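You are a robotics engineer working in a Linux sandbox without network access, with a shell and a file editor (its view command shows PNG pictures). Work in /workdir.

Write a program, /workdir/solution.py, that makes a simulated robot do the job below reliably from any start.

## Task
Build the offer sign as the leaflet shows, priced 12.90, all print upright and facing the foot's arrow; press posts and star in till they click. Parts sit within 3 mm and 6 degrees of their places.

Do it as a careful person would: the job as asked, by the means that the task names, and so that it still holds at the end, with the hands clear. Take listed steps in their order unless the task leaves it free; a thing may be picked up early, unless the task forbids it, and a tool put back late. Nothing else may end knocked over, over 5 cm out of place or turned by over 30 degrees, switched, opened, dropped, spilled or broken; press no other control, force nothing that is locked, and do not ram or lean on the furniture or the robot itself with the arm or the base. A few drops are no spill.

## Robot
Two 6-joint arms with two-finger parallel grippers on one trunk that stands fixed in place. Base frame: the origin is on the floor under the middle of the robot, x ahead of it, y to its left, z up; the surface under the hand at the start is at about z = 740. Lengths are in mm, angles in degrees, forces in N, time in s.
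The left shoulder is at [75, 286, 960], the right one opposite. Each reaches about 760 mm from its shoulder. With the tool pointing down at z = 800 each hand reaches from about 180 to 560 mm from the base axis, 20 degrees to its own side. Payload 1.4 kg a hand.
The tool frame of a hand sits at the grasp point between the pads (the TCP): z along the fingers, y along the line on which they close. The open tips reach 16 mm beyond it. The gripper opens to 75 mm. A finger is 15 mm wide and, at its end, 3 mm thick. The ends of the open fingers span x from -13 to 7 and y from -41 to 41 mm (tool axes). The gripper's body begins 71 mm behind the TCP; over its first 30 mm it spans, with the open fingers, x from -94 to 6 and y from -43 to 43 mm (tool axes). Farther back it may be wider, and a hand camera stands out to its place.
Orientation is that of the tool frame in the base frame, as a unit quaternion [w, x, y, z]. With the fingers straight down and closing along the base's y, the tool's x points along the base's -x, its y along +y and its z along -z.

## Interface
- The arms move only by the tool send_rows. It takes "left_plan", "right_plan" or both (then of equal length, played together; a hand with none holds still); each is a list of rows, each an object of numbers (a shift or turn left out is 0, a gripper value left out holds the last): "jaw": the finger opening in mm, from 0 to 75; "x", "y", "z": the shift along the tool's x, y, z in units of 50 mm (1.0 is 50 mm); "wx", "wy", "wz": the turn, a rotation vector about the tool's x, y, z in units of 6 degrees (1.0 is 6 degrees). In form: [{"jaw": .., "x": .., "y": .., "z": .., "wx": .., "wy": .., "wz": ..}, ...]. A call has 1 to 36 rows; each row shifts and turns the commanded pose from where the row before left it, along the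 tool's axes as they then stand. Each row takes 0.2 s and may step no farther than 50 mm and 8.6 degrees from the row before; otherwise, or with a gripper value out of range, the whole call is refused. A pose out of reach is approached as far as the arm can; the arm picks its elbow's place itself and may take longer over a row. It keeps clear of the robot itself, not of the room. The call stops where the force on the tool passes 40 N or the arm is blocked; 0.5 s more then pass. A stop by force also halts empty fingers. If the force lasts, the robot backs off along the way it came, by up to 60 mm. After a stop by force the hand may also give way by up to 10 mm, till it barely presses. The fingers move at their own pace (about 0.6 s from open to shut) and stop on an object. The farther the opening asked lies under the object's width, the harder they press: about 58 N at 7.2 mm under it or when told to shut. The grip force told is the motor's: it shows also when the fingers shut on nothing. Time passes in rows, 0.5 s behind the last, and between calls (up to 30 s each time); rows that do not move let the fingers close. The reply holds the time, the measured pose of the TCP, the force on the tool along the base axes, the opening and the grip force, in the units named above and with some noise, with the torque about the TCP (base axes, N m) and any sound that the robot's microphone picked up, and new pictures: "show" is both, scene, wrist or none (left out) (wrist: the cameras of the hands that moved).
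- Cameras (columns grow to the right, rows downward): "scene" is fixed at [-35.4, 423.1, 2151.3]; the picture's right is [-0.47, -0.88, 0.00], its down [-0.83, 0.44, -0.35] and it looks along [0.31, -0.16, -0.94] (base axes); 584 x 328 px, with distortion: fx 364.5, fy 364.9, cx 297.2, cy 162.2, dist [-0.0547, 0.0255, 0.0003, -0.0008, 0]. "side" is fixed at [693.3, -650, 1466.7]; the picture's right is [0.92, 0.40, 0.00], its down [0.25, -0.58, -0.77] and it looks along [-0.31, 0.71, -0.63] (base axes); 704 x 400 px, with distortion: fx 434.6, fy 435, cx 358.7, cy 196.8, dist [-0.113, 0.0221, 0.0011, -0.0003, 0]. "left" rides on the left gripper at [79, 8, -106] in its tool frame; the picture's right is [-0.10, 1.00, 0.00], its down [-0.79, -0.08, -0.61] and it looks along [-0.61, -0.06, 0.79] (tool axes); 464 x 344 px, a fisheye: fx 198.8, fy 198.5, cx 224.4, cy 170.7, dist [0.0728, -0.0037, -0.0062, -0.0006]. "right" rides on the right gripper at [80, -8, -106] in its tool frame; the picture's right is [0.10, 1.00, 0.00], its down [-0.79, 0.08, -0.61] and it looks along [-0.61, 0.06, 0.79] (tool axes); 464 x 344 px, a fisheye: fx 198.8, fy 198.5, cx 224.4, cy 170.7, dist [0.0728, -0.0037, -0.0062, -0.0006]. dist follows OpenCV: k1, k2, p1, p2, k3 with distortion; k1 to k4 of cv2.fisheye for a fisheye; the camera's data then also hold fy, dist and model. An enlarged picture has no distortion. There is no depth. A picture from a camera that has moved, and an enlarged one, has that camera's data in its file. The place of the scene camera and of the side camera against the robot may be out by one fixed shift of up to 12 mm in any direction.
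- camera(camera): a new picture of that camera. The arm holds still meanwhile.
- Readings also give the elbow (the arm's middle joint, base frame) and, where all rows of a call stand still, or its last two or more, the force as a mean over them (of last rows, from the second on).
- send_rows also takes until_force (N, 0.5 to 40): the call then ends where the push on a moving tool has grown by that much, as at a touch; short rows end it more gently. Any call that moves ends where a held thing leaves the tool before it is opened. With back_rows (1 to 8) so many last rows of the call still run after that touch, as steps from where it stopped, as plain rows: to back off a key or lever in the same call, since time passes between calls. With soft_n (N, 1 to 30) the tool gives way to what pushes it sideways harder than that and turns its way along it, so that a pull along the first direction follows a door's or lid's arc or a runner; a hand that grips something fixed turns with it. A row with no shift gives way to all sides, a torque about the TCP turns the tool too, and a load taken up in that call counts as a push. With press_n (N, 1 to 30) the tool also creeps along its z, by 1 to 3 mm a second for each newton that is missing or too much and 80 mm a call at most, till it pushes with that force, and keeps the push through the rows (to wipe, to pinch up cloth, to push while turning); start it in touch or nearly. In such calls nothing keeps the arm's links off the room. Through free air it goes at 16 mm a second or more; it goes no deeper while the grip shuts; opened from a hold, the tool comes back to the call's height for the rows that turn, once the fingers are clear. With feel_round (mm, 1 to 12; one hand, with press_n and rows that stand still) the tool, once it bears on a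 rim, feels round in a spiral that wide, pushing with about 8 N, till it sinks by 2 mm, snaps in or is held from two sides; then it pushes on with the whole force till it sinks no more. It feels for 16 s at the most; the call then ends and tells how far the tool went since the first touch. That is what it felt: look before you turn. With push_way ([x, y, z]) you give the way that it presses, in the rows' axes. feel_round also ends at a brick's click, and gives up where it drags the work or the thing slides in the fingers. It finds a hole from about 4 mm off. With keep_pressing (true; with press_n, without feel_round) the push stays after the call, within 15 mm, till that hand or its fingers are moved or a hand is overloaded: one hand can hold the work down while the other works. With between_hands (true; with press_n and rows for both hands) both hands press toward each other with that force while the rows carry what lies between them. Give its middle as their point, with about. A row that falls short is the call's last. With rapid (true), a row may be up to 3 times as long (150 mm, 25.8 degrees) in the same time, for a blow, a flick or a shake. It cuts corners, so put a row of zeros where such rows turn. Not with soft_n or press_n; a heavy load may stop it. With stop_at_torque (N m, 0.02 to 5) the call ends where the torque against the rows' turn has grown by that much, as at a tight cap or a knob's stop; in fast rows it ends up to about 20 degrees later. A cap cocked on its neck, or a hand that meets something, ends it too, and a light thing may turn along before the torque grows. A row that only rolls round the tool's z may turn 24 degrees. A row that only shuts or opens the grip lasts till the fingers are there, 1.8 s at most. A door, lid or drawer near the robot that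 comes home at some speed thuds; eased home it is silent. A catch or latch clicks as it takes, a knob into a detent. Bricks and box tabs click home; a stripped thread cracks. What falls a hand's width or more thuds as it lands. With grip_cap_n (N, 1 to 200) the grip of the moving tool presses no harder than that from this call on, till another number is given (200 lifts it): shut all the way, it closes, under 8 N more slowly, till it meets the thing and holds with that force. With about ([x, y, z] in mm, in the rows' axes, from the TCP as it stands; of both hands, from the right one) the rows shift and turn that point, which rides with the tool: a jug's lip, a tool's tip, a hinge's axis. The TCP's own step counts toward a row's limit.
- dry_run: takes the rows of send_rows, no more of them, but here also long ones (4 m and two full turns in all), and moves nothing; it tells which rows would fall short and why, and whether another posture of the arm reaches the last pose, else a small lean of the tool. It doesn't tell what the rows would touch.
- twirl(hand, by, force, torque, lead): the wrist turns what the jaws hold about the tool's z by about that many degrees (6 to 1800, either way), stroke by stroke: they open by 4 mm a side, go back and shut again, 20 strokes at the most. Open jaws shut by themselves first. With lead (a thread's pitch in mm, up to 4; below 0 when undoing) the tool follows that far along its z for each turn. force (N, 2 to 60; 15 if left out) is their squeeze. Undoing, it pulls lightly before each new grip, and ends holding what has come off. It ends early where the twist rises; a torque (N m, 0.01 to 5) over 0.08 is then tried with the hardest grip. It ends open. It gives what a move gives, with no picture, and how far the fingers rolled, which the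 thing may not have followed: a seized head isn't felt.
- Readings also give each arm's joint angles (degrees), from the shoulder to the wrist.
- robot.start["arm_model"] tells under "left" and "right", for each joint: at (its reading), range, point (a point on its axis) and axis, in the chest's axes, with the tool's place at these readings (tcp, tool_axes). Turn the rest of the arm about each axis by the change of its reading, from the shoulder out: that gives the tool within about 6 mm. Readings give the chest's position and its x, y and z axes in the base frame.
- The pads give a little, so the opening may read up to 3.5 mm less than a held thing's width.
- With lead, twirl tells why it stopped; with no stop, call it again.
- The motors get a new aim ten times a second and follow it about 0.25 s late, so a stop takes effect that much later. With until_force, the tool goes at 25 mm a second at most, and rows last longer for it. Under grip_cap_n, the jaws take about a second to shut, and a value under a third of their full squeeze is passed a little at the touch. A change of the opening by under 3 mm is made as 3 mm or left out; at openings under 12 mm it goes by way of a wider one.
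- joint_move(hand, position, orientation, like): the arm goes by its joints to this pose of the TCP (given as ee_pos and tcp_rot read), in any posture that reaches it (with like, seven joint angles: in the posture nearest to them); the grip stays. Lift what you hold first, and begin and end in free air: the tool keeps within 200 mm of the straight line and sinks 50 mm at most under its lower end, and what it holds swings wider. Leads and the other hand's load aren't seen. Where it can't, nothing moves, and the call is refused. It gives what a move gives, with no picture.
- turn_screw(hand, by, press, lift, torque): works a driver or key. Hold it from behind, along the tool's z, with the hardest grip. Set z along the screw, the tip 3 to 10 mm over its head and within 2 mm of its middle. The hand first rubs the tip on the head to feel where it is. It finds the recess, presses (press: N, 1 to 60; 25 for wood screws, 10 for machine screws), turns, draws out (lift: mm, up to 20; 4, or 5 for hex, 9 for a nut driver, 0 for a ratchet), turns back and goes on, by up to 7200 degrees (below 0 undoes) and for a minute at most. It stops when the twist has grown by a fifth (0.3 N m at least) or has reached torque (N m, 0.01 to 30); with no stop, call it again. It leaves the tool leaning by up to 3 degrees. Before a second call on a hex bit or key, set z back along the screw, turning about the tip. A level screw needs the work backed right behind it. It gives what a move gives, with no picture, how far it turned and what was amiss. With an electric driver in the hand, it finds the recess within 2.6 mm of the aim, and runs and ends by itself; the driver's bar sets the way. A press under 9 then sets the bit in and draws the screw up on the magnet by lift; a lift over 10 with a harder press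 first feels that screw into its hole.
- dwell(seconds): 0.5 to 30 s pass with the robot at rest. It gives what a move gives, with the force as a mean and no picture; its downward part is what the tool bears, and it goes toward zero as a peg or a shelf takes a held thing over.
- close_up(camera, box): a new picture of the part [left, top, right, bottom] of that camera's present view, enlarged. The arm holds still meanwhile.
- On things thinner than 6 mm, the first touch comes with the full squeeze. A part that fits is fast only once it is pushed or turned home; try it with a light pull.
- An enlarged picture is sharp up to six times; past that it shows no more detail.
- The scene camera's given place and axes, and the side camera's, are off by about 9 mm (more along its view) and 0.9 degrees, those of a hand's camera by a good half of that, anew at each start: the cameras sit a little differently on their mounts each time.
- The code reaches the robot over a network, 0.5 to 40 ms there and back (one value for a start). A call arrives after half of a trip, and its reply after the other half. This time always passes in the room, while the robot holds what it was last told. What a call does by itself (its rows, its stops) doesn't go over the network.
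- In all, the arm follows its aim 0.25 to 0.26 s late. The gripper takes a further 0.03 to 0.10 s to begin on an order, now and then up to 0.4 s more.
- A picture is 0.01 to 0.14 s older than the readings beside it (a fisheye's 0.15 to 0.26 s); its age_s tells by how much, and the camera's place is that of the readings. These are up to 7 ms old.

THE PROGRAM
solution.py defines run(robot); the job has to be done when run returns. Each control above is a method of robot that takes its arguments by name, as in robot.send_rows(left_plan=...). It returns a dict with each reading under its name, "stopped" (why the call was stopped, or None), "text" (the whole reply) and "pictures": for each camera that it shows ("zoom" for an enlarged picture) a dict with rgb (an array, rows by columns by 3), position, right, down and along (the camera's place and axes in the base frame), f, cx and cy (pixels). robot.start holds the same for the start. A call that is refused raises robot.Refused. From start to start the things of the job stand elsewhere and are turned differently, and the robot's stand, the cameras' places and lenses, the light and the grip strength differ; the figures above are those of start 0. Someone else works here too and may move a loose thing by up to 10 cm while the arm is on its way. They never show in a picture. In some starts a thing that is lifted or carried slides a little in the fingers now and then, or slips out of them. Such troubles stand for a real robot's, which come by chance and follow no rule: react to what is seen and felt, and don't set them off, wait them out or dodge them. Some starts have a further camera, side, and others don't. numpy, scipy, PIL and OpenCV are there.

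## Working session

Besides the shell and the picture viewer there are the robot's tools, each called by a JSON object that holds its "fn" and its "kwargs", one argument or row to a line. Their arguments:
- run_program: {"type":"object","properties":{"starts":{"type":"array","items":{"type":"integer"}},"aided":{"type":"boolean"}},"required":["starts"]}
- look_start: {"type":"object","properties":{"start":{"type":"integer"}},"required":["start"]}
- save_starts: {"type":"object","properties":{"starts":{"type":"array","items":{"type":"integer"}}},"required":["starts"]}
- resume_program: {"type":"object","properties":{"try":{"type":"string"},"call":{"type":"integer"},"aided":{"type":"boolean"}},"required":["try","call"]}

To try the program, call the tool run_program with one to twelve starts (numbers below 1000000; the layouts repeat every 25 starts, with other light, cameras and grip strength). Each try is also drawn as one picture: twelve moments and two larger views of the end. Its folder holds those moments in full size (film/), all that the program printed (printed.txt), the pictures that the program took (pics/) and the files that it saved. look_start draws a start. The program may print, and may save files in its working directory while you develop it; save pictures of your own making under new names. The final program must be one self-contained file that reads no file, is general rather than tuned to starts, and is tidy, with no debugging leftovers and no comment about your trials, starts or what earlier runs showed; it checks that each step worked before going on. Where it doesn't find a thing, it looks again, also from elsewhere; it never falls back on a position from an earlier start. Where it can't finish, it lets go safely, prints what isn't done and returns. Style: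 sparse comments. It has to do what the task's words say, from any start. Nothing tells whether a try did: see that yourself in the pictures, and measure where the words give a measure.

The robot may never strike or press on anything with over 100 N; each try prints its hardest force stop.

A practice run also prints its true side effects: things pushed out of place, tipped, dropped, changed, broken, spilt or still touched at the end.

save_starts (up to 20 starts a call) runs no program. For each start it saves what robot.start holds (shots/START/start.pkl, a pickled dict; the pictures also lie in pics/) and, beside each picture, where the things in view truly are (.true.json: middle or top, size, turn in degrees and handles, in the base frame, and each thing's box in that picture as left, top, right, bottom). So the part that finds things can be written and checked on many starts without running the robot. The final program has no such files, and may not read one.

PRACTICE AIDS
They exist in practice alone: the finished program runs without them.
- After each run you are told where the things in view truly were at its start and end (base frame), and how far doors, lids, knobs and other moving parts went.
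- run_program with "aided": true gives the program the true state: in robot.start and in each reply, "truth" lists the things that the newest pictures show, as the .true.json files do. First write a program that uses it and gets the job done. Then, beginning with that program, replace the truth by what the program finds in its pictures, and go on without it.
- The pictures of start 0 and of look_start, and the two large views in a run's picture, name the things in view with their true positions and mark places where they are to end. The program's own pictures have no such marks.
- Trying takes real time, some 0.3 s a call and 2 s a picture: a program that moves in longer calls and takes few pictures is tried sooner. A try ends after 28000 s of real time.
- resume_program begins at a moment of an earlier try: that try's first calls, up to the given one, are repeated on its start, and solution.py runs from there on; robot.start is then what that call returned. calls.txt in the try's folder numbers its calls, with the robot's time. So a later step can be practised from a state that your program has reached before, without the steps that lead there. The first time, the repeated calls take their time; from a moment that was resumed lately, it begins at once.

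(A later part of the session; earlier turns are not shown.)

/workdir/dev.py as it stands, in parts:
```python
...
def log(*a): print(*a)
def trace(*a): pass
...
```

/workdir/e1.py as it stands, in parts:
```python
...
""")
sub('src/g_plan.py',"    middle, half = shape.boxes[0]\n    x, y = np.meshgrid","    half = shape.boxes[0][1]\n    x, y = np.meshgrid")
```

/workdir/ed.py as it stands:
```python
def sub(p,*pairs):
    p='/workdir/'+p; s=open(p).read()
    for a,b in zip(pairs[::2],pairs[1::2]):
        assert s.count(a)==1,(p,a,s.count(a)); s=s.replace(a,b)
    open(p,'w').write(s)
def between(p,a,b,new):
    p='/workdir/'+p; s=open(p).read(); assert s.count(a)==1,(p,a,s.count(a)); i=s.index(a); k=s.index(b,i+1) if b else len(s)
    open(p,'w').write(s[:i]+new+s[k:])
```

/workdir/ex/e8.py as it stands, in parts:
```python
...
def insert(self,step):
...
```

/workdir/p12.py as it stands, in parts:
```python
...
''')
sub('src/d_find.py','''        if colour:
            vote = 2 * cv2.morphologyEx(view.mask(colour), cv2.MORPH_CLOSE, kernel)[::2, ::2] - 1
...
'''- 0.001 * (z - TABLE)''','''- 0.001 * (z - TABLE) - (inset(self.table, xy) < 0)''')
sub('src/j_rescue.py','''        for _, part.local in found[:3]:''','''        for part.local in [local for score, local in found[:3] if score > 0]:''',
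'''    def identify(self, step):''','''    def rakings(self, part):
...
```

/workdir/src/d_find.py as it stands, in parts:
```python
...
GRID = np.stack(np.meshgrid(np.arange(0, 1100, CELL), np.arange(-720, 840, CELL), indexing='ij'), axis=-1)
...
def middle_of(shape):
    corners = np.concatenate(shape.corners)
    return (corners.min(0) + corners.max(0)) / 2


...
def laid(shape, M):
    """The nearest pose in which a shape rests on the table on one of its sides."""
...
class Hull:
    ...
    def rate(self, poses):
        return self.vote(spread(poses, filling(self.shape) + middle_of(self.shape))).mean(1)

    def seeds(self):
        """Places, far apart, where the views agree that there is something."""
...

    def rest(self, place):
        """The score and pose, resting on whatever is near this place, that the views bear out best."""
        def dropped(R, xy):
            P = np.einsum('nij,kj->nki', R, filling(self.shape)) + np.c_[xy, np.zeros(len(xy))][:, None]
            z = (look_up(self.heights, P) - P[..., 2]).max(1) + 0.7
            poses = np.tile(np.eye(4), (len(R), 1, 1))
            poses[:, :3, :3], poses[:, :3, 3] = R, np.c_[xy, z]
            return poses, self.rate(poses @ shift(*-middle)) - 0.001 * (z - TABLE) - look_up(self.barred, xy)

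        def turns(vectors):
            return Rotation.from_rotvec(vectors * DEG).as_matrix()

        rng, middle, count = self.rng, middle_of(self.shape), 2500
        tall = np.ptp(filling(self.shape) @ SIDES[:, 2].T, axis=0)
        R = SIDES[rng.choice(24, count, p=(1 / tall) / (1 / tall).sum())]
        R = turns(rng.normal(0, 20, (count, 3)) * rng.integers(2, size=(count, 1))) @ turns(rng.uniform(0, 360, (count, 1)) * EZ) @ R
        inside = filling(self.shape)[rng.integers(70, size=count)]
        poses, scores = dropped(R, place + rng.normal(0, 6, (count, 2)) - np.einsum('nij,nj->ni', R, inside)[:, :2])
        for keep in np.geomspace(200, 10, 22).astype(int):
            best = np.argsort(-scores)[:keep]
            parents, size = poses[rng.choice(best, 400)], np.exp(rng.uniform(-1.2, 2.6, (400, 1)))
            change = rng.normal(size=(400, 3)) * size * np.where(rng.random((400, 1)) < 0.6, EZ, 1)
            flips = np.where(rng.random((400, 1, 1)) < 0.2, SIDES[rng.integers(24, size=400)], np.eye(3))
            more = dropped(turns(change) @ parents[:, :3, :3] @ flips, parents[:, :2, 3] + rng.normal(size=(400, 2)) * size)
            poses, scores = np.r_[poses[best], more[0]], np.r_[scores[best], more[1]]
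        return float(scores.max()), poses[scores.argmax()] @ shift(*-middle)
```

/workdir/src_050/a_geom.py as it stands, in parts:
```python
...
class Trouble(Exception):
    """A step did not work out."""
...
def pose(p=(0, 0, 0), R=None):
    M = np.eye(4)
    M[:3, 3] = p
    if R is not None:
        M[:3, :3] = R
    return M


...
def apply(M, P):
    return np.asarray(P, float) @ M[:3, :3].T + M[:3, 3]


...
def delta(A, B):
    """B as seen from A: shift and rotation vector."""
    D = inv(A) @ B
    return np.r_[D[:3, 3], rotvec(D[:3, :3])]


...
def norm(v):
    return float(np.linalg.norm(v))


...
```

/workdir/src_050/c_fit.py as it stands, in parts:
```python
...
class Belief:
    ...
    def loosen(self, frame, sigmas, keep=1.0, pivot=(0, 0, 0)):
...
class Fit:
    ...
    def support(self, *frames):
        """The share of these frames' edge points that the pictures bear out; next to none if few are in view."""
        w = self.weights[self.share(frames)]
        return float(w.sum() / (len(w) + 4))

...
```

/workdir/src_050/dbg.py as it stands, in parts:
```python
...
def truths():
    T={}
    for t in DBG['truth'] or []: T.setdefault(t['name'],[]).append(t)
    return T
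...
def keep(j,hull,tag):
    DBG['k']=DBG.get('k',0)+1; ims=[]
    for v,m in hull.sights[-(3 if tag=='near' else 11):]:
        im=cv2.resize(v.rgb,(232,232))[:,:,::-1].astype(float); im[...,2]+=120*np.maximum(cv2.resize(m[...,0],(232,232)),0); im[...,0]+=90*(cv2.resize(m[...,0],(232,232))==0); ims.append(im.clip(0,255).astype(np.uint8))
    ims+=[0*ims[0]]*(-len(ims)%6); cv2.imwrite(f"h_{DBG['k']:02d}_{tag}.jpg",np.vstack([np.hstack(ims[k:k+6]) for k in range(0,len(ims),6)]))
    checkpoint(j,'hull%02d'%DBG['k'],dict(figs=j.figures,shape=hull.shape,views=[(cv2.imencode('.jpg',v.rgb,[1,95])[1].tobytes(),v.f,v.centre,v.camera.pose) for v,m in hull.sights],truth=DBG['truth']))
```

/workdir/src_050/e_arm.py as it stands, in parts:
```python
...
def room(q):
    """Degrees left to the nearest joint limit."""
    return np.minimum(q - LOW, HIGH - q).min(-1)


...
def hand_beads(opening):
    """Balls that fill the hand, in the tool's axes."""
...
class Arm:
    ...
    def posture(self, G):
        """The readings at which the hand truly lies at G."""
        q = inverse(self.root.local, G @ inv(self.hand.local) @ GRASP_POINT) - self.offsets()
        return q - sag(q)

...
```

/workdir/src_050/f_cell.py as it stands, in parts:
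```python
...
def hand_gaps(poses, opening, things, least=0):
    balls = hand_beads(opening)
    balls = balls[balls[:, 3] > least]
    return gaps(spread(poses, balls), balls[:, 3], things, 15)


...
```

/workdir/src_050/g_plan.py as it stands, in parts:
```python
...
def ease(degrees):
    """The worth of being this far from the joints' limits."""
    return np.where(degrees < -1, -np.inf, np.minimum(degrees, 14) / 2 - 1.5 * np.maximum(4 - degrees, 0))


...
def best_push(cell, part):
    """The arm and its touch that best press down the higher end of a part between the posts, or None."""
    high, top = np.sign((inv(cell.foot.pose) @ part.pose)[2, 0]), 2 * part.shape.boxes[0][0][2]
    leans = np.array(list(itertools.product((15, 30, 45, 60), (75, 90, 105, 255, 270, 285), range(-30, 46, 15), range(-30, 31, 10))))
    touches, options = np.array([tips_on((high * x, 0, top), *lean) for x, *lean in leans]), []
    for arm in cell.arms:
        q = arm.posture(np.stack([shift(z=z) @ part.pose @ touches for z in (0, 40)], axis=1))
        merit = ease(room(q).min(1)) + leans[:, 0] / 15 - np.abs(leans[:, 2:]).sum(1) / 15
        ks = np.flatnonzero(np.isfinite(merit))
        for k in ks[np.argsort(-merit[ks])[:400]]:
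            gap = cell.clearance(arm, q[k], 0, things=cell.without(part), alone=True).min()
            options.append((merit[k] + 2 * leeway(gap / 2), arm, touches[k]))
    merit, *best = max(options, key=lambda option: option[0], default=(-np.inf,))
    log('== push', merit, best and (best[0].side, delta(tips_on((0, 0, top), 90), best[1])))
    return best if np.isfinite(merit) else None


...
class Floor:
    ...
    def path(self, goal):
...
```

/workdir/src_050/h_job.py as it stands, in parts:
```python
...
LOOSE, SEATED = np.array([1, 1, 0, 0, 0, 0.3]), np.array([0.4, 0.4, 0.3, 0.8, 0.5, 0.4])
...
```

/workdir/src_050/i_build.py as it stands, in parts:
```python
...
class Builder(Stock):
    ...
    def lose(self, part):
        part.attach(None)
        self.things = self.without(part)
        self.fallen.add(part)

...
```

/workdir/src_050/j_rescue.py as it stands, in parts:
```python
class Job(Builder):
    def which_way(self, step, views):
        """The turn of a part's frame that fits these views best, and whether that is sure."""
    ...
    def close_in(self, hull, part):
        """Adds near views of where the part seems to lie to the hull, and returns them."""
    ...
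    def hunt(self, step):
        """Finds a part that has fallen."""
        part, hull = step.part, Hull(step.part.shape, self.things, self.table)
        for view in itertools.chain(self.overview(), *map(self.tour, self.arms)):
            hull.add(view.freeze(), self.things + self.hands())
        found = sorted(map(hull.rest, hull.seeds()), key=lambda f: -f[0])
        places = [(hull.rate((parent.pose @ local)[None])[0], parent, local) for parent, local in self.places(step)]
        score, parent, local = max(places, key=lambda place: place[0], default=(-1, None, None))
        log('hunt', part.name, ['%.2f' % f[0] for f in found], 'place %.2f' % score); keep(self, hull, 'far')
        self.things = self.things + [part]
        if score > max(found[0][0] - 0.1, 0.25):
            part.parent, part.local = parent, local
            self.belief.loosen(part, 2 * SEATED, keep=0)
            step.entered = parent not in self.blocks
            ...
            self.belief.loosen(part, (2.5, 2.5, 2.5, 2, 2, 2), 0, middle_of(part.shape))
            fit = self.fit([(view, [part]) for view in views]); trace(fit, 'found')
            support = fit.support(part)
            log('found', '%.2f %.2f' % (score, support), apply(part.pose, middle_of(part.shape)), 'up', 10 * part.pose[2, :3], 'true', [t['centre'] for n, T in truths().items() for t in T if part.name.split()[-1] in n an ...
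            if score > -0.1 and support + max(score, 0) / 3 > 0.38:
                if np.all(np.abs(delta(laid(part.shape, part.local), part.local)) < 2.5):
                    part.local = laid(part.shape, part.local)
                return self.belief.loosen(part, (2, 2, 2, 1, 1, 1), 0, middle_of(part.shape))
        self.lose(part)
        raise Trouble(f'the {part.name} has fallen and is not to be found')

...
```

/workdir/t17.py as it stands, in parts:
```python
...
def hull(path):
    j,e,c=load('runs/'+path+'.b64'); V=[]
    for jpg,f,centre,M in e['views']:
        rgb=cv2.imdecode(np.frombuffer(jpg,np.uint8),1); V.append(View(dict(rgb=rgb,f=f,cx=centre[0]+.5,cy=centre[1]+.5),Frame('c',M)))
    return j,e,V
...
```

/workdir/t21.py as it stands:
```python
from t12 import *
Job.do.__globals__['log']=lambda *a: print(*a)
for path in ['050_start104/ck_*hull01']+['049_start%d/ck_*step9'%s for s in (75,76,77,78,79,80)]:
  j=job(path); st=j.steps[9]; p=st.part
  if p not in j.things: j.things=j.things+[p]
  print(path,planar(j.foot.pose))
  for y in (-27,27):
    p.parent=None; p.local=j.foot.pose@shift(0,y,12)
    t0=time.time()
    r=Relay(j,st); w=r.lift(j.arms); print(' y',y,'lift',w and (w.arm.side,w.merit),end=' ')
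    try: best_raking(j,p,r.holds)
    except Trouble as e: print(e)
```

```bash
cd /workdir && cat ed.py; cat ex/e9.py; cat mk.py; sed -n 270,290p runs/050_start104/log.txt | cut -c1-200; sed -n 1,62p src/f_cell.py
```

```text
def sub(p,*pairs):
    p='/workdir/'+p; s=open(p).read()
    for a,b in zip(pairs[::2],pairs[1::2]):
        assert s.count(a)==1,(p,a,s.count(a)); s=s.replace(a,b)
    open(p,'w').write(s)
def between(p,a,b,new):
    p='/workdir/'+p; s=open(p).read(); assert s.count(a)==1,(p,a,s.count(a)); i=s.index(a); k=s.index(b,i+1) if b else len(s)
    open(p,'w').write(s[:i]+new+s[k:])
def run(robot):
    j,e=resumed(robot); DBG['drops']=[]; j.figures=e['figs']
    for a in j.arms: a.lost=True; a.read(robot.start)
    st=j.undone()[0]
    if st.kind.jams:
        st.way=j.choose(st); st.entered=True; j.seats[st.part]=st.way.seat
        st.part.parent,st.part.local=j.foot,st.way.seat@nudge(np.array([0,0,5,-.8,-1.4,-.8])); j.belief.loosen(st.part,SEATED,keep=0)
    else:
        j.lose(st.part); j.take_stock()
    try:
        j.persist(j.do,st); say('DONE')
    except (Trouble,robot.Refused) as e: say('GAVE UP',e)
    except Exception: say(traceback.format_exc()[-600:])
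    j.withdraw()
import sys,glob
parts=[open(f).read().rstrip('\n')+'\n' for f in sorted(glob.glob('/workdir/src/[a-z]_*.py'))]
for f in sys.argv[1:]:
    if f.endswith('.py'): parts.append(open('/workdir/'+f).read())
cks=[sorted(glob.glob('/workdir/runs/'+f.replace(':','/ck_*')+'.b64'))[-1] for f in sys.argv[1:] if not f.endswith('.py')]
if cks:
    print(cks)
    parts.append('CKS='+repr([open(c).read() for c in cks])+'''
def resumed(robot):
    both=[restore(robot,c) for c in CKS]
    k=int(np.argmin([sum(norm(a.reading[:3,3]-robot.start[a.side+'_ee_pos']) for a in j.arms)+0.1*abs(e.get('t',0)-robot.start.get('time_s',0)) for j,e in both]))
    j,e=restore(robot,CKS[k]); j.list_steps(e['figs'])
    for s,d in zip(j.steps,e['st']): s.__dict__.update({k:v for k,v in d.items() if k!='allowed' or len(v)==len(s.rows)})
    return j,e
''')
open('/workdir/solution.py','w').write('\n\n'.join(parts))
compile(open('/workdir/solution.py').read(),'s','exec')
[559 1023s]   fit#134 close d2.0 top  84/83
[561 1026s] grasp miss [ 0.8 -0.1  0.8 -0.1  0.1 -0. ]
[562 1027s] shut 21.6 [ 0.8  0.6  0.7 -0.1 -0.  -0.1]
[564 1031s] lifted 21.6
[565 1031s]   fit#135 held d1.7 leaf 78/78 foot 67/67 names 50/50 post 67/67 top  83/82
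[565 1031s]     guesses [22.2 17.5 -2.  -4.4  2.2 -3. ]
[565 1031s] in hand [ 0.7  0.   0.5  0.   0.2 -0. ]
[567 1036s] DROP top rail [404.3  94.9 963.9]
[568 1037s]    ! send_rows None ['heard: thud']
[570 1040s] TROUBLE dropped on purpose 
[579 1052s]   fit#136 stock d3.5 leaf 55/55 foot 71/71 slatb 74/74 heads 68/68 star 34/34 tileb 80/80 tile 64/59 tile 22/22 tile 72/72 postb 82/74 post 70/70 post 66/49 pricc 17/17
[585 1058s]   fit#139 tour d1.1 leaf 70/68 foot 62/60 slatb 88/88 names 61/61 heads 48/48 star 35/35 tileb 70/70 postb 68/68 post 71/71 post 31/31 pricc 30/30
[588 1063s]   fit#140 tour d1.2 foot 50/50 names 61/61 heads 70/70 tileb 73/73 tile 32/32 tile 21/21 postb 74/74 post 69/68 post 61/61 pricc 22/22
[591 1070s]   fit#141 tour d1.0 leaf 43/32 slatb 71/64 star 42/42
[594 1075s]   fit#142 tour d3.6 leaf 64/64 foot 81/72 heads 70/70 tileb 83/83 tile 48/48 tile 51/51 tile 39/39 postb 75/75 post 66/66 pricc 45/45
[599 1089s]   fit#143 tour d0.7 leaf 26/26 foot 64/64 names 30/30 heads 41/41 tileb 69/69 tile 49/49 tile 44/44 tile 49/49 tile 52/52 postb 67/67 post 44/44 pricc 35/35
[602 1094s]   fit#144 tour d1.5 leaf 62/62 foot 49/49 slatb 49/49 names 43/43 heads 48/48 tileb 75/75 tile 23/23 tile 19/19 post 56/56 post 55/55 pricc 24/24
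[605 1101s]   fit#145 tour d1.6 tileb 81/81 tile 44/44 tile 50/50 postb 79/76
[608 1106s]   fit#146 tour d2.1 leaf 49/47 foot 59/58 slatb 61/61 names 57/57 heads 52/52 star 10/10 tileb 66/66 tile 16/16 tile 20/20 tile 33/33 tile 36/36 postb 75/75 post 52/52 post 61/61 pricc 32/
[610 1114s] hunt top rail ['-0.02', '-0.02', '-0.03', '-0.51'] place -0.71
[614 1130s]   fit#147 tour d4.0 foot 53/53 names 82/82 heads 72/72 tileb 72/72 tile 63/63 tile 35/35 tile 51/51 tile 27/27 postb 73/73 post 68/68 post 63/63 pricc 55/38 top  34/34
# ---------------------------------------------------------------- the work place: pictures, clearance, routes

def lens_curve(lens):
    """Distances from the axis in a pinhole picture and, for each, in this camera's own."""
    k = lens['dist']
    if lens.get('model') == 'fisheye':
        t = np.linspace(0, 1.45, 300)
        return np.tan(t), t * np.polyval([k[3], k[2], k[1], k[0], 1], t ** 2)
    r = np.linspace(0, 1.2, 300)
    return r, r * np.polyval([k[1], k[0], 1], r ** 2)


def rescale(xy, source, target):
    r = np.linalg.norm(xy, axis=-1, keepdims=True) + 1e-9
    return xy / r * np.interp(r, source, target)


def zoom_box(lens, points, least):
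    """The box of the camera's picture whose enlargement shows these points (in the camera's axes)."""
    xy = np.clip(points[:, :2] / np.maximum(points[:, 2:], 10), -1.5, 1.5)
    middle, half = (xy.max(0) + xy.min(0)) / 2, np.maximum(np.ptp(xy, axis=0) / 2, least)
    want = np.array([middle - half, middle + half])
    straight, bent = lens_curve(lens)
    centre, size = np.array([lens['cx'], lens['cy']]), np.array(lens['rgb'].shape[1::-1])
    box = rescale(want, straight, bent)
    for _ in range(6):
        got = rescale(np.array(list(itertools.product(*box.T))), bent, straight)
        box = box + rescale(want, straight, bent) - rescale(np.array([got.min(0), got.max(0)]), straight, bent)
    low, high = box * lens['f'] + centre
    low = np.clip(np.floor(low), 0, size - 12)
    return [int(v) for v in (*low, *np.clip(np.ceil(high), low + 12, size))]


def around(point, radius):
    return np.asarray(point, float) + radius * np.r_[np.eye(3), -np.eye(3)]


def outline(*frames):
    return np.concatenate([apply(f.pose, np.concatenate(f.shape.corners)) for f in frames])


def box_gap(P, M, boxes):
    local = apply(inv(M), P).astype(np.float32)
    gaps = []
    for middle, half in boxes:
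        x, y, z = (np.abs(local - middle.astype(np.float32)) - half.astype(np.float32)).T
        outside = np.sqrt(np.maximum(x, 0) ** 2 + np.maximum(y, 0) ** 2 + np.maximum(z, 0) ** 2)
        gaps.append(outside + np.minimum(np.maximum(np.maximum(x, y), z), 0))
    return np.min(gaps, axis=0)


def gaps(P, r, things, reach=60, floor=TABLE):
    """For each set of balls, the room between them and the table and things; the larger balls get a wider berth."""
    points = P.reshape(-1, 3).astype(np.float32)
    gap = points[:, 2] - floor
    for thing in things:
        corners = outline(thing)
        near = np.flatnonzero(np.all((points > corners.min(0) - reach - 50) & (points < corners.max(0) + reach + 50), axis=1))
        if len(near):
            gap[near] = np.minimum(gap[near], box_gap(points[near], thing.pose, thing.shape.boxes))
    return np.minimum((gap.reshape(P.shape[:-1]) - np.where(r > 12.5, r * 1.2, r)).min(-1), reach)
```

```bash
cd /workdir && cat > p13.py <<'E'
from ed import *
sub('src/d_find.py',
"""    def rest(self, place):""",
"""    def likeliest(self):
        return max(map(self.rest, self.seeds()), key=lambda found: found[0])

    def rule_out(self, place):
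        self.barred |= np.linalg.norm(GRID - place, axis=2) < 25

    def rest(self, place):""")
between('src/j_rescue.py',"        found = sorted(map(hull.rest","        self.lose(part)\n        raise Trouble(f'the {part.name} has fallen",
'''        guess, lying = hull.likeliest()
        places = [(hull.rate((parent.pose @ local)[None])[0], parent, local) for parent, local in self.places(step)]
        score, parent, local = max(places, key=lambda place: place[0], default=(-1, None, None))
        log('hunt', part.name, '%.2f' % guess, 'place %.2f' % score); keep(self, hull, 'far')
        self.things, middle = self.things + [part], middle_of(part.shape)
        if score > max(guess - 0.1, 0.25):
            part.parent, part.local = parent, local
            self.belief.loosen(part, 2 * SEATED, keep=0)
            step.entered = parent not in self.blocks
            return self.fallen.discard(part)
        step.entered = False
        for _ in range(3):
            if guess < -0.1:
                break
            part.local = lying
            views = self.close_in(hull, part)
            score, part.local = hull.rest(apply(lying, middle)[:2])
            keep(self, hull, 'near')
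            if views:
                part.local = part.local @ self.which_way(step, views)[0]
                self.belief.loosen(part, (2.5, 2.5, 2.5, 2, 2, 2), 0, middle)
                fit = self.fit([(view, [part]) for view in views]); trace(fit, 'found')
                log('found', '%.2f %.2f' % (score, fit.support(part)), apply(part.pose, middle), 'up', 10 * part.pose[2, :3], 'true', [t['centre'] for n, T in truths().items() for t in T if part.name.split()[-1] in n and norm(apply(part.pose, middle) - t['centre']) < 60])
                if score > -0.1 and fit.support(part) + score / 2 > 0.45:
                    if np.all(np.abs(delta(laid(part.shape, part.local), part.local)) < 2.5):
                        part.local = laid(part.shape, part.local)
                    return self.belief.loosen(part, (2, 2, 2, 1, 1, 1), 0, middle)
            hull.rule_out(apply(part.local, middle)[:2])
            guess, lying = hull.likeliest()
''')
sub('src/g_plan.py',
"""    for arm in cell.arms:
        q = arm.posture(path)
        merit = gain[k] / 3 + ease(room(q).min(1)) - np.abs(leans[:, 1:]).sum(1) / 15 - np.linalg.norm(spots - body.mean(0), axis=1) / 10
""",
"""    worth = gain[k] / 3 - np.abs(leans[:, 1:]).sum(1) / 15 - np.linalg.norm(spots - body.mean(0), axis=1) / 10
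    worth[np.min([hand_gaps(path[:, n], 0, things, 7) for n in (0, 1, 3, 5)], axis=0) < 1] = -np.inf
    for arm in cell.arms:
        q = arm.posture(path)
        merit = worth + ease(room(q).min(1))
""")
E
python3 p13.py; time python3 t21.py; python3 - <<'E'
import sys; sys.path.insert(0,'/workdir')
from dev import *
b=hand_beads(0); print(len(b),(b[:,3]>7).sum())
E
```

```text
050_start104/ck_*hull01 [381.17  65.44 139.62]
 y -27 lift None == rake left 30.18922349254165 [42.5  73.61  0.  ] [ 88.64 -31.1   13.78] 70.75 [ 11.65 -13.62  12.  ]
 y 27 lift None == rake right 19.75884727954913 [ -0. -55.   0.] [151.25  -3.67 -33.38] 37.25 [ 11.65 -13.62  12.  ]
049_start75/ck_*step9 [ 327.86   55.15 -151.04]
 y -27 lift None == rake left 14.748215488501064 [15.   25.98  0.  ] [ 40.53  12.89 -22.97] 24.935152871268137 [16.85  6.1  12.  ]
 y 27 lift None == rake right 25.908658027295445 [160.   0.   0.] [48.38 39.4  24.04] 59.722706749357826 [ -4.89 -12.05  12.  ]
049_start76/ck_*step9 [389.96  15.02 103.9 ]
 y -27 lift None == rake left 27.310960527455112 [60.1 60.1  0. ] [ 88.05 -41.88  13.6 ] 69.35198593139648 [ 16.1  -35.83  12.  ]
 y 27 lift None == rake left 25.758162375597017 [-42.5  -73.61   0.  ] [263.36  -3.76  18.97] 51.12999209853132 [-10.37   7.86  12.  ]
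049_start77/ck_*step9 [352.32  49.56  89.9 ]
 y -27 lift None == rake right 23.307828603903367 [85.  0.  0.] [11.75  7.58 41.18] 70.75 [  6.96 -38.66  12.  ]
 y 27 lift None == rake right 22.043798280441052 [-42.5   73.61   0.  ] [ 98.58  -3.99 -17.55] 39.75 [-8.16 10.13 12.  ]
049_start78/ck_*step9 [365.19  81.78 -79.68]
 y -27 lift None == rake left 14.531004734023112 [ -7.76 -28.98   0.  ] [263.21   2.96  23.22] 24.831066295078823 [ 9.86 -8.49 12.  ]
 y 27 lift None == rake left 28.567044726202976 [85.  0.  0.] [302.53  23.45 -26.02] 70.75 [ 0.05 35.2  12.  ]
049_start79/ck_*step9 [401.44  73.39 177.39]
 y -27 lift None == rake left 30.000060361596066 [42.5  73.61  0.  ] [356.42  -9.23 -29.96] 70.75 [-10.48  -7.71  12.  ]
 y 27 lift None == rake right 30.65727317799929 [ 42.5  -73.61   0.  ] [356.89   8.49  24.83] 67.94562911987305 [-10.48  -7.71  12.  ]
049_start80/ck_*step9 [351.3   74.81  -4.67]
 y -27 lift None == rake right 30.199488448725127 [ 22.  -82.1   0. ] [338.88  -1.07  18.08] 70.75 [-39.09  -3.85  12.  ]
 y 27 lift None == rake left 23.315220818165393 [ 0. 55.  0.] [331.26  22.72 -25.67] 48.933868408203125 [10.75  7.33 12.  ]
114 68
real	1m32.527s
user	2m15.243s
sys	0m2.056s
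```

```bash
cd /workdir; python3 mk.py src/dbg.py ex/e8.py ex/e9.py 050_start104:step9; sed -n 566,572p runs/050_start104/calls.txt | cut -c1-150
```

```text
['/workdir/runs/050_start104/ck_0552_step9.b64']
566 1032.2 s joint_move
567 1035.7 s send_rows
568 1037.0 s send_rows
569 1038.3 s send_rows
570 1039.7 s send_rows
571 1040.8 s send_rows
572 1041.7 s send_rows
```

{"fn": "resume_program", "kwargs": {
  "try": "050_start104",
  "call": 570,
  "aided": true
}}

```text
start 104: the program ran to its end; ended at 1834 s after 375 calls; force stops 0; side effects: none; picture: runs/051_start104/film.png
truly, at the start (base frame, mm): sign foot middle [549.0, 43.0, 757.0], turned 147.0 degrees; name slat middle [468.0, 427.0, 769.0], turned -79.0 degrees; header slat middle [522.0, 437.0, 769.0], turned -79.0 degrees; price cassette middle [287.0, 373.0, 778.0], turned -87.0 degrees; figure nine tile middle [423.0, -150.0, 780.0], turned -88.0 degrees; figure one tile middle [428.0, -290.0, 780.0], turned -88.0 degrees; figure zero tile middle [487.0, -147.0, 780.0], turned -88.0 degrees; figure two tile middle [490.0, -217.0, 780.0], turned -88.0 degrees; top rail middle [293.0, -24.0, 749.0], turned 81.0 degrees; sign post middle [662.0, -312.0, 846.0], turned -57.0 degrees; sign post middle [618.0, -244.0, 846.0], turned -57.0 degrees; sale star middle [414.0, 416.0, 788.0], turned -79.0 degrees; end cap middle [349.0, -632.0, 751.0], turned -178.0 degrees; end cap middle [409.0, -632.0, 751.0], turned -178.0 degrees; figure seven tile middle [492.0, -287.0, 780.0], turned -88.0 degrees; figure five tile middle [426.0, -220.0, 780.0], turned -88.0 degrees
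truly, at the end (base frame, mm): sign foot middle [382.0, 65.0, 757.0], turned 140.0 degrees; name slat middle [382.0, 65.0, 795.0], turned 140.0 degrees; header slat middle [382.0, 66.0, 913.0], turned 140.0 degrees; price cassette middle [382.0, 64.0, 854.0], turned 140.0 degrees; figure nine tile middle [364.0, 80.0, 856.0], turned 140.0 degrees; figure one tile middle [433.0, 21.0, 856.0], turned 139.0 degrees; figure zero tile middle [332.0, 107.0, 856.0], turned 140.0 degrees; figure two tile middle [400.0, 49.0, 856.0], turned 140.0 degrees; top rail middle [382.0, 65.0, 945.0], turned 140.0 degrees; sign post middle [463.0, -3.0, 851.0], turned -40.0 degrees; sign post middle [301.0, 134.0, 851.0], turned 139.0 degrees; sale star middle [414.0, 416.0, 788.0], turned -79.0 degrees
[919 1814s] DONE
```

```bash
cd /workdir && grep -E "hunt|found|TROUBLE|==|rake|touch|!" runs/051_start104/log.txt | cut -c1-170; cat src/h_job.py
```

```text
[588 1114s] hunt top rail -0.02 place -1.00
[603 1151s]   fit#15 found d3.2 top  59/59
[603 1151s] found 0.01 0.59 [395.1  85.1 761.7] up [-0.  -0.1 10. ] true [[401.0, 84.0, 761.0]]
[603 1151s] == rake left 30.930918099562646 [42.5 73.6  0. ] [313.9  23.7 -19.7] 70.75 [13.  -0.3 11.9]
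[606 1165s]   fit#18 touch d2.6 foot 60/60 names 79/79 tile 62/62 tile 44/44 post 64/64 pricc 26/26 top  68/68
[612 1172s] touch [-1.6  0.4 -2.1 -0.1 -0.3  0.1]
[613 1176s] raked [19.3 17.4  4.6 -2.8  3.1 -0.1]
[649 1250s] hunt top rail -0.02 place -1.00
[664 1283s]   fit#30 found d1.9 top  54/53
[664 1283s] found -0.00 0.54 [395.2  84.1 761. ] up [ 0. -0. 10.] true [[401.0, 84.0, 761.0]]
[664 1283s] == rake left 30.53966090865912 [ 31.1 115.9   0. ] [349.2  -1.  -33.7] 69.0 [ 11.7 -13.6  11.9]
[667 1297s]   fit#33 touch d1.5 foot 76/54 names 89/89 tile 18/18 post 63/63 post 38/38 pricc 33/33 top  50/50
[670 1302s] touch [ 2.9  0.6 -0.2  0.1  0.5 -0.1]
[671 1307s] raked [ 0.6 27.   6.9 -4.5  0.2  0.9]
[707 1381s] hunt top rail 0.44 place -1.00
[721 1408s]   fit#45 found d0.7 top  73/73
[721 1408s] found 0.62 0.73 [401.7 119.7 751.3] up [  0.1 -10.    0. ] true [[408.0, 118.0, 751.0]]
[721 1408s] == rake left 32.15131228520176 [14.2 53.1  0. ] [327.6  -5.5   0.4] 72.25 [-21.9  24.1  13.8]
[724 1422s]   fit#48 touch d1.9 foot 47/40 names 67/67 post 80/62 pricc 34/34 top  71/71
[727 1427s] touch [-1.2 -0.8  2.6  0.  -0.3 -0.2]
[728 1430s] raked [ 4.9 10.2  0.6 -1.7  0.7 -0.2]
[764 1503s] hunt top rail 0.63 place -1.00
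[778 1534s]   fit#60 found d1.2 top  74/67
[778 1534s] found 0.74 0.74 [416.9 182.  751.7] up [  0.1 -10.    0. ] true [[423.0, 181.0, 751.0]]
[778 1534s] == lift left 86 m4 tilt 0
[833 1641s] TROUBLE it is not clear which way round the top rail is 
[853 1679s] == pass right 142 m22
[873 1717s] == pass left 24 m49
[896 1772s] == top rail left m28 x0 z12 yaw-0 p20 r0 s0 [0. 0.]
# ---------------------------------------------------------------- keeping track of the things

PRICE = '1290'
NAME_Z, CASSETTE_Z, HEADER_Z, RAIL_Z = 34.0, 76.0, 152.0, SOCKET_FLOOR + POST_TOP
POCKET_FLOOR, SLOT_FLOOR = CASSETTE_Z + 8, RAIL_Z + 6
SURVEY = np.array([[-4, -9, 106, 63, 0, 0], [-30, 14, 72, 74, 14, 55], [-8, 3, 89, 72, -18, -58], [-36, 14, 80, 50, 0, -3]])
BANDS = ((-520, -60), (-150, 300), (200, 720))
UNKNOWN = Frame('unknown', shift(z=TABLE), Shape().block(180, 900, -600, 700, 0, 215))
LOOSE, SEATED = np.array([1, 1, 0, 0, 0, 0.3]), np.array([0.4, 0.4, 0.3, 0.8, 0.5, 0.4])
WOBBLE = np.array([0, 0, 0, 1.5, 0, 0])  # of a plate in its slot


class Stock(Cell):
    def __init__(self, robot):
        super().__init__(robot)
        self.leaflet, self.foot = Frame('leaflet', np.eye(4), LEAFLET), Frame('foot', np.eye(4), FOOT)
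        self.rail, self.cassette = Frame('top rail', np.eye(4), RAIL), Frame('price cassette', np.eye(4), CASSETTE)
        slats, tiles, posts = self.blocks = [Frame(name + ' block', np.eye(4), shape) for name, shape in
                                             (('slat', SLAT_BLOCK), ('tile', TILE_BLOCK), ('post', POST_BLOCK))]
        self.name, self.header, self.star = [Frame(name, shift(0, y, 8), shape, slats) for name, y, shape in
                                             (('name slat', 0, NAME), ('header slat', 55, HEADER), ('star', -55, STAR))]
        self.tiles = [Frame('tile', shift(x, y, 8), TILE, tiles) for y in (-32, 32) for x in (-70, 0, 70)]
        self.posts = [Frame('post', shift(x, 0, 8), POST, posts) for x in (-40, 40)]
        self.missing = [self.leaflet, self.foot, *self.blocks, self.rail, self.cassette,
                        self.name, self.header, self.star, *self.tiles, *self.posts]
        for part in self.missing[7:]:
            self.belief.loosen(part, SEATED)
        self.homes = {part: (part.parent, part.local) for part in self.missing[7:]}
        self.things, self.seats, self.steps, self.fallen = [UNKNOWN], {}, [], set()

    def undone(self):
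        return [step for step in self.steps if not step.done or step.kind.clicks and step.part not in self.fast]

    def overview(self):
        for arm in self.arms:
            self.park(arm)
        return [self.picture(self, np.array(list(itertools.product((180, 880), band, (TABLE, TABLE + 60))))) for band in BANDS]

    def panorama(self, arm):
        return self.picture(arm, apply(arm.camera.pose, [(-110, -110, 100), (110, 30, 100)]))

    def search(self, views):
        """Looks in these views for the things that are missing."""
        plan = Plan(views, self.hands())
        for thing in [t for t in self.missing if t.parent is None]:
            family = [t for t in self.missing if thing in t.chain()]
            found = plan.find(family, [t for t in self.without(UNKNOWN) if t.parent is None])
            if found is not None:
                either_way = thing in (self.cassette, self.rail, *self.blocks[1:])
                thing.local = found @ turn(z=180) if either_way and found[0, 1] < 0 else found
                self.belief.loosen(thing, 40 * LOOSE, keep=0)
                self.things, self.missing = self.things + family, [t for t in self.missing if t not in family]
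        if not self.missing:
            self.things = self.without(UNKNOWN)
        fit = self.fit([(view, self.without(UNKNOWN)) for view in views], tries=0)
        fit.accept()
        trace(fit, 'search')

    def register(self, view, tries=1500):
        """Lets the known things in a view tell where its camera is."""
        fit = self.fit([(view, self.without(UNKNOWN))], tries)
        trace(fit, 'tour')
        fit.accept() if fit.support(*self.things) > 0.3 else fit.undo()
        return view

    def tour(self, arm):
        """Views of the table from a hand's camera in several postures, which also show where the hand truly is."""
        for q in SURVEY * arm.mirror:
            if self.route(arm, q):
                self.travel(arm, q)
                yield self.register(self.panorama(arm))
        self.park(arm)

    def seek(self, arm):
        for view in self.tour(arm):
            if self.missing:
                self.search([view])

    def survey(self):
        views = self.overview()
        self.search(views)
        for arm in self.arms:
            view = self.picture(arm, apply(arm.hand.pose, [(5, 62, -50), (5, -62, -50), (-30, 0, 35)]))
            fit = self.fit([(view, arm.fingers)], 1500)
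            trace(fit, 'mount')
            fit.accept()
            self.seek(arm)
        if self.missing:
            raise Trouble('not found: ' + ', '.join(t.name for t in self.missing))
        self.table = Plan(views, self.hands()).table()
        self.walls.local[:2, 3] = np.maximum(GRID[inset(self.table, GRID) > 0].max(0) - 10, self.walls.local[:2, 3])
        log('walls', self.walls.local[:2, 3])

    def take_stock(self):
        """Looks the table over, and searches anew for whatever has been moved."""
        views = self.overview()
        fit = self.fit([(view, self.things) for view in views], tries=0)
        trace(fit, 'stock')
        moved = [t for t in self.things if t.parent is None and fit.weakest(t) < 0.3 and fit.share([t]).sum() > 9]
        self.things, moved = self.without(*self.fallen.intersection(moved)), [t for t in moved if t not in self.fallen]
        if not moved:
            return fit.accept()
        fit.undo()
        before = {t: planar(t.pose) for t in moved}  # dev
        self.missing = [part for thing in moved for part in self.family(thing)]
        self.things = self.without(*self.missing) + [UNKNOWN]
        try:
            self.search(views)
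            for arm in self.arms:
                if self.missing and not arm.held:
                    self.seek(arm)
        finally:
            log('stock', [(t.name, t in self.missing, planar(t.pose) - p) for t, p in before.items()])
            self.fallen.update({self.rail, self.cassette}.intersection(self.missing))
            self.things, self.missing = self.without(UNKNOWN) + [t for t in self.missing if t not in self.fallen], []

    def visit(self, points, *ways):
        """Brings a hand's camera before these points, to see them from about one of these directions; tells which, or None."""
        for arm in sorted(self.arms, key=lambda arm: norm(arm.base[:3, 3] - points.mean(0))):
            self.park(self.other(arm))
            if self.face(arm, points, ways):
                return arm

    def read_tiles(self):
        """Which tile shows which figure."""
        block, figures, points = self.blocks[1], {}, outline(*self.tiles)
        for way in ((0, -1, 1), (0.5, -1, 1.5), (-0.5, -1, 0.8), (0, 1, 1)):
            arm = self.visit(points, block.pose[:3, :3] @ way)
            if arm:
                view = self.picture(arm, points)
                fit = self.fit([(view, self.family(block))])
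                trace(fit, 'tiles')
                fit.accept()
                readings = [(*read_figure(view, tile.pose @ T), tile, T) for tile in self.tiles for T in (np.eye(4), turn(z=180))]
                log('figures', [(r[1], round(r[0], 2)) for r in readings if r[0] > 0.5])
                for match, figure, tile, T in sorted(readings, key=lambda reading: -reading[0]):
                    if match > 0.88 and figure not in figures and tile not in figures.values():
                        figures[figure], tile.local = tile, tile.local @ T
            if set(PRICE) <= set(figures):
                return figures
        raise Trouble('the figures of the price were not all found')

    def list_steps(self, figures):
        def both(x, z):
            return [shift(x, 0, z), shift(x, 0, z) @ turn(z=180)]

        sockets = both(-SOCKET_X, SOCKET_FLOOR) + both(SOCKET_X, SOCKET_FLOOR)
        built = [Frame('foot', flat(0, 0, 0), FOOT)] + [Frame('post', flat(0, 0, 0) @ seat, POST) for seat in sockets[::2]]
        self.steps = [Step(post, POST_KIND, sockets, SOCKET_TOP, there) for post, there in zip(self.posts, (built[:1], built))]
        listed = [(self.name, SLAT_KIND, [shift(z=NAME_Z)], RAIL_Z, NAME_PRINT),
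                  (self.cassette, CASSETTE_KIND, [shift(z=CASSETTE_Z)], RAIL_Z, CASSETTE_STRIPE),
                  *[(figures[PRICE[k]], TILE_KIND, [shift(POCKETS[k], 0, POCKET_FLOOR)], CASSETTE_Z + POCKET_TOP, FIGURES[PRICE[k]])
                    for k in (0, 3, 1, 2)],
                  (self.header, SLAT_KIND, [shift(z=HEADER_Z)], RAIL_Z, HEADER_PRINT),
                  (self.rail, RAIL_KIND, both(0, RAIL_Z), RAIL_Z + 12, RAIL_SLOT),
                  (self.star, STAR_KIND, [shift(z=SLOT_FLOOR)], RAIL_Z + 18, None)]
        for part, kind, seats, mouth, mark in listed:
            self.steps.append(Step(part, kind, seats, mouth, built, mark))
            built = built + [Frame(part.name, flat(0, 0, 0) @ seats[0], part.shape)]
```

```bash
cd /workdir; python3 fin.py; wc solution.py; grep -n "#" solution.py | cut -c1-170; grep -n -i -E "truth|log\(|trace|DBG|open\(|print\(|pickle|start [0-9]" solution.py; sed -n 1,30p solution.py; tail -15 solution.py
```

```text
undefined set()
unused {'run'}
unused attrs {'data'}
candidates {'score'}
2769 lines, longest 146 over 140: 3
  2768  17434 142721 solution.py
21:# ---------------------------------------------------------------- poses (mm, degrees)
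118:# ---------------------------------------------------------------- shapes: origin under the middle, print toward -y
291:# ---------------------------------------------------------------- fitting shapes to pictures
417:        self.blur = np.clip(0.35 * view.f / distance[keep], 1, 2.2)  # close up, rounded edges show
576:# ---------------------------------------------------------------- finding things on the table
712:# ---------------------------------------------------------------- finding a part that has fallen, however it lies
774:        else:  # metal only mirrors, and may mirror the table
837:# ---------------------------------------------------------------- the arms
844:GIVE = np.array([0.08, 0.09, 0.05, 0.06, 0.06, 0.06])  # the share of a joint's strain that the motor does not read
1102:# ---------------------------------------------------------------- the work place: pictures, clearance, routes
1180:WALLS = Shape().block(0, 200, -2000, 200, 0, 2000).block(-1000, 200, 0, 200, 0, 2000)  # behind the table and at its left end
1190:        self.touched, self.fast = None, set()  # the thing last gripped, and the parts that have clicked in
1315:            arm.send([aim] * (3 if arm.q[2] < 50 else 1))  # stretched out, the arm is slow to come to rest
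1374:# ---------------------------------------------------------------- how to take each part and bring it to its seat
1405:    grips: np.ndarray  # those that it can be put in with
1406:    spare: np.ndarray  # others, for a part that has fallen
1407:    turns: list  # that leave its outline much the same
1408:    size: tuple  # between the pads, along each axis
1409:    end: tuple  # half sizes of the end that enters
1410:    lean: tuple  # how far one corner of that end is dipped to lead the way, along x and y
1411:    aside: tuple  # how far from the walls that corner is set down
1412:    rolls: tuple  # how far askew the fingers may take it, if it stands out of reach otherwise
1415:    jams: bool = False  # whether it slides down the posts' grooves
1489:    index: int  # of the grip
1490:    take: np.ndarray  # the hand in the part's axes as it takes it
1491:    grip: np.ndarray  # and as it holds it
1492:    seat: np.ndarray  # the part in the foot's axes
1494:    short: float  # how far over the seat the hand has to stop
1506:        if kind is TILE_KIND:  # it comes down clear of its neighbour, and leads with the corner by the ear or the decimal point
1648:                    take = self.holds[k] @ shift(z=2.5 - back if back else 0)  # down till the tips touch
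1731:# ---------------------------------------------------------------- sliding the foot to where both arms can work on it
1739:    grip: np.ndarray  # in that thing's axes
1948:# ---------------------------------------------------------------- keeping track of the things
1957:WOBBLE = np.array([0, 0, 0, 1.5, 0, 0])  # of a plate in its slot
2100:# ---------------------------------------------------------------- the job
2416:            if self.tip(step)[:2].max() > 2:  # it rode up over a wall
2665:        step.values[step.indices == way.index] -= 4  # should it come to another try
34:    s, c = np.linalg.norm(v), (np.trace(R) - 1) / 2
303:    red, green, blue = np.log(smooth + 10).transpose(2, 0, 1)
329:        self.tone = 60 * np.log(smooth + 25)
690:FIGURES = {figure: Print(shift(-14, -2.5, 56), 4, rows) for figure, rows in {
697:NAME_PRINT = Print(shift(-70, -2.5, 39), 5, """
700:HEADER_PRINT = Print(shift(-70, -2.5, 36), 5, """
703:CASSETTE_STRIPE = Print(shift(-42, -9, 21), 7, '999999999999 999999999999 000000000000', (0.35, 0, -0.35))
704:RAIL_SLOT = Print(shift(-27, 9, 18) @ turn(x=-90), 3, '000000000000000000 ' * 2 + '000299999999992000 ' * 2 + '000000000000000000 ' * 2)
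1758:def footprint(shape):
1774:    return look_up(distances, spread(poses, footprint(shape))).min(-1)
2485:    def check_print(self, step):
2757:                print('While leaving off:', trouble)
2764:        print('The sign is built.')
2766:        print('Had to stop:', trouble)
2767:        print('Not done:', ', '.join(step.part.name for step in job.undone()) or 'the whole sign')
"""Builds the offer sign with two soft arms, guided by edge models fitted to the hand cameras' pictures."""
import copy
import functools
import itertools
import re
from typing import NamedTuple

import cv2
import numpy as np
from scipy.ndimage import maximum_filter1d
from scipy.sparse.csgraph import dijkstra
from scipy.spatial import ConvexHull, KDTree
from scipy.spatial.distance import cdist
from scipy.spatial.transform import Rotation


class Trouble(Exception):
    """A step did not work out."""


# ---------------------------------------------------------------- poses (mm, degrees)

DEG = np.pi / 180
EX, EZ = np.eye(3)[::2]
TABLE = 740.0


def rot(v):
    return cv2.Rodrigues(np.asarray(v, float) * DEG)[0]

                if arm.held or action != self.put_down:
                    action(arm)
            except (Trouble, self.robot.Refused) as trouble:
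                print('While leaving off:', trouble)


def run(robot):
    job = Job(robot)
    try:
        job.build()
        print('The sign is built.')
    except Exception as trouble:
        print('Had to stop:', trouble)
        print('Not done:', ', '.join(step.part.name for step in job.undone()) or 'the whole sign')
    job.withdraw()
```

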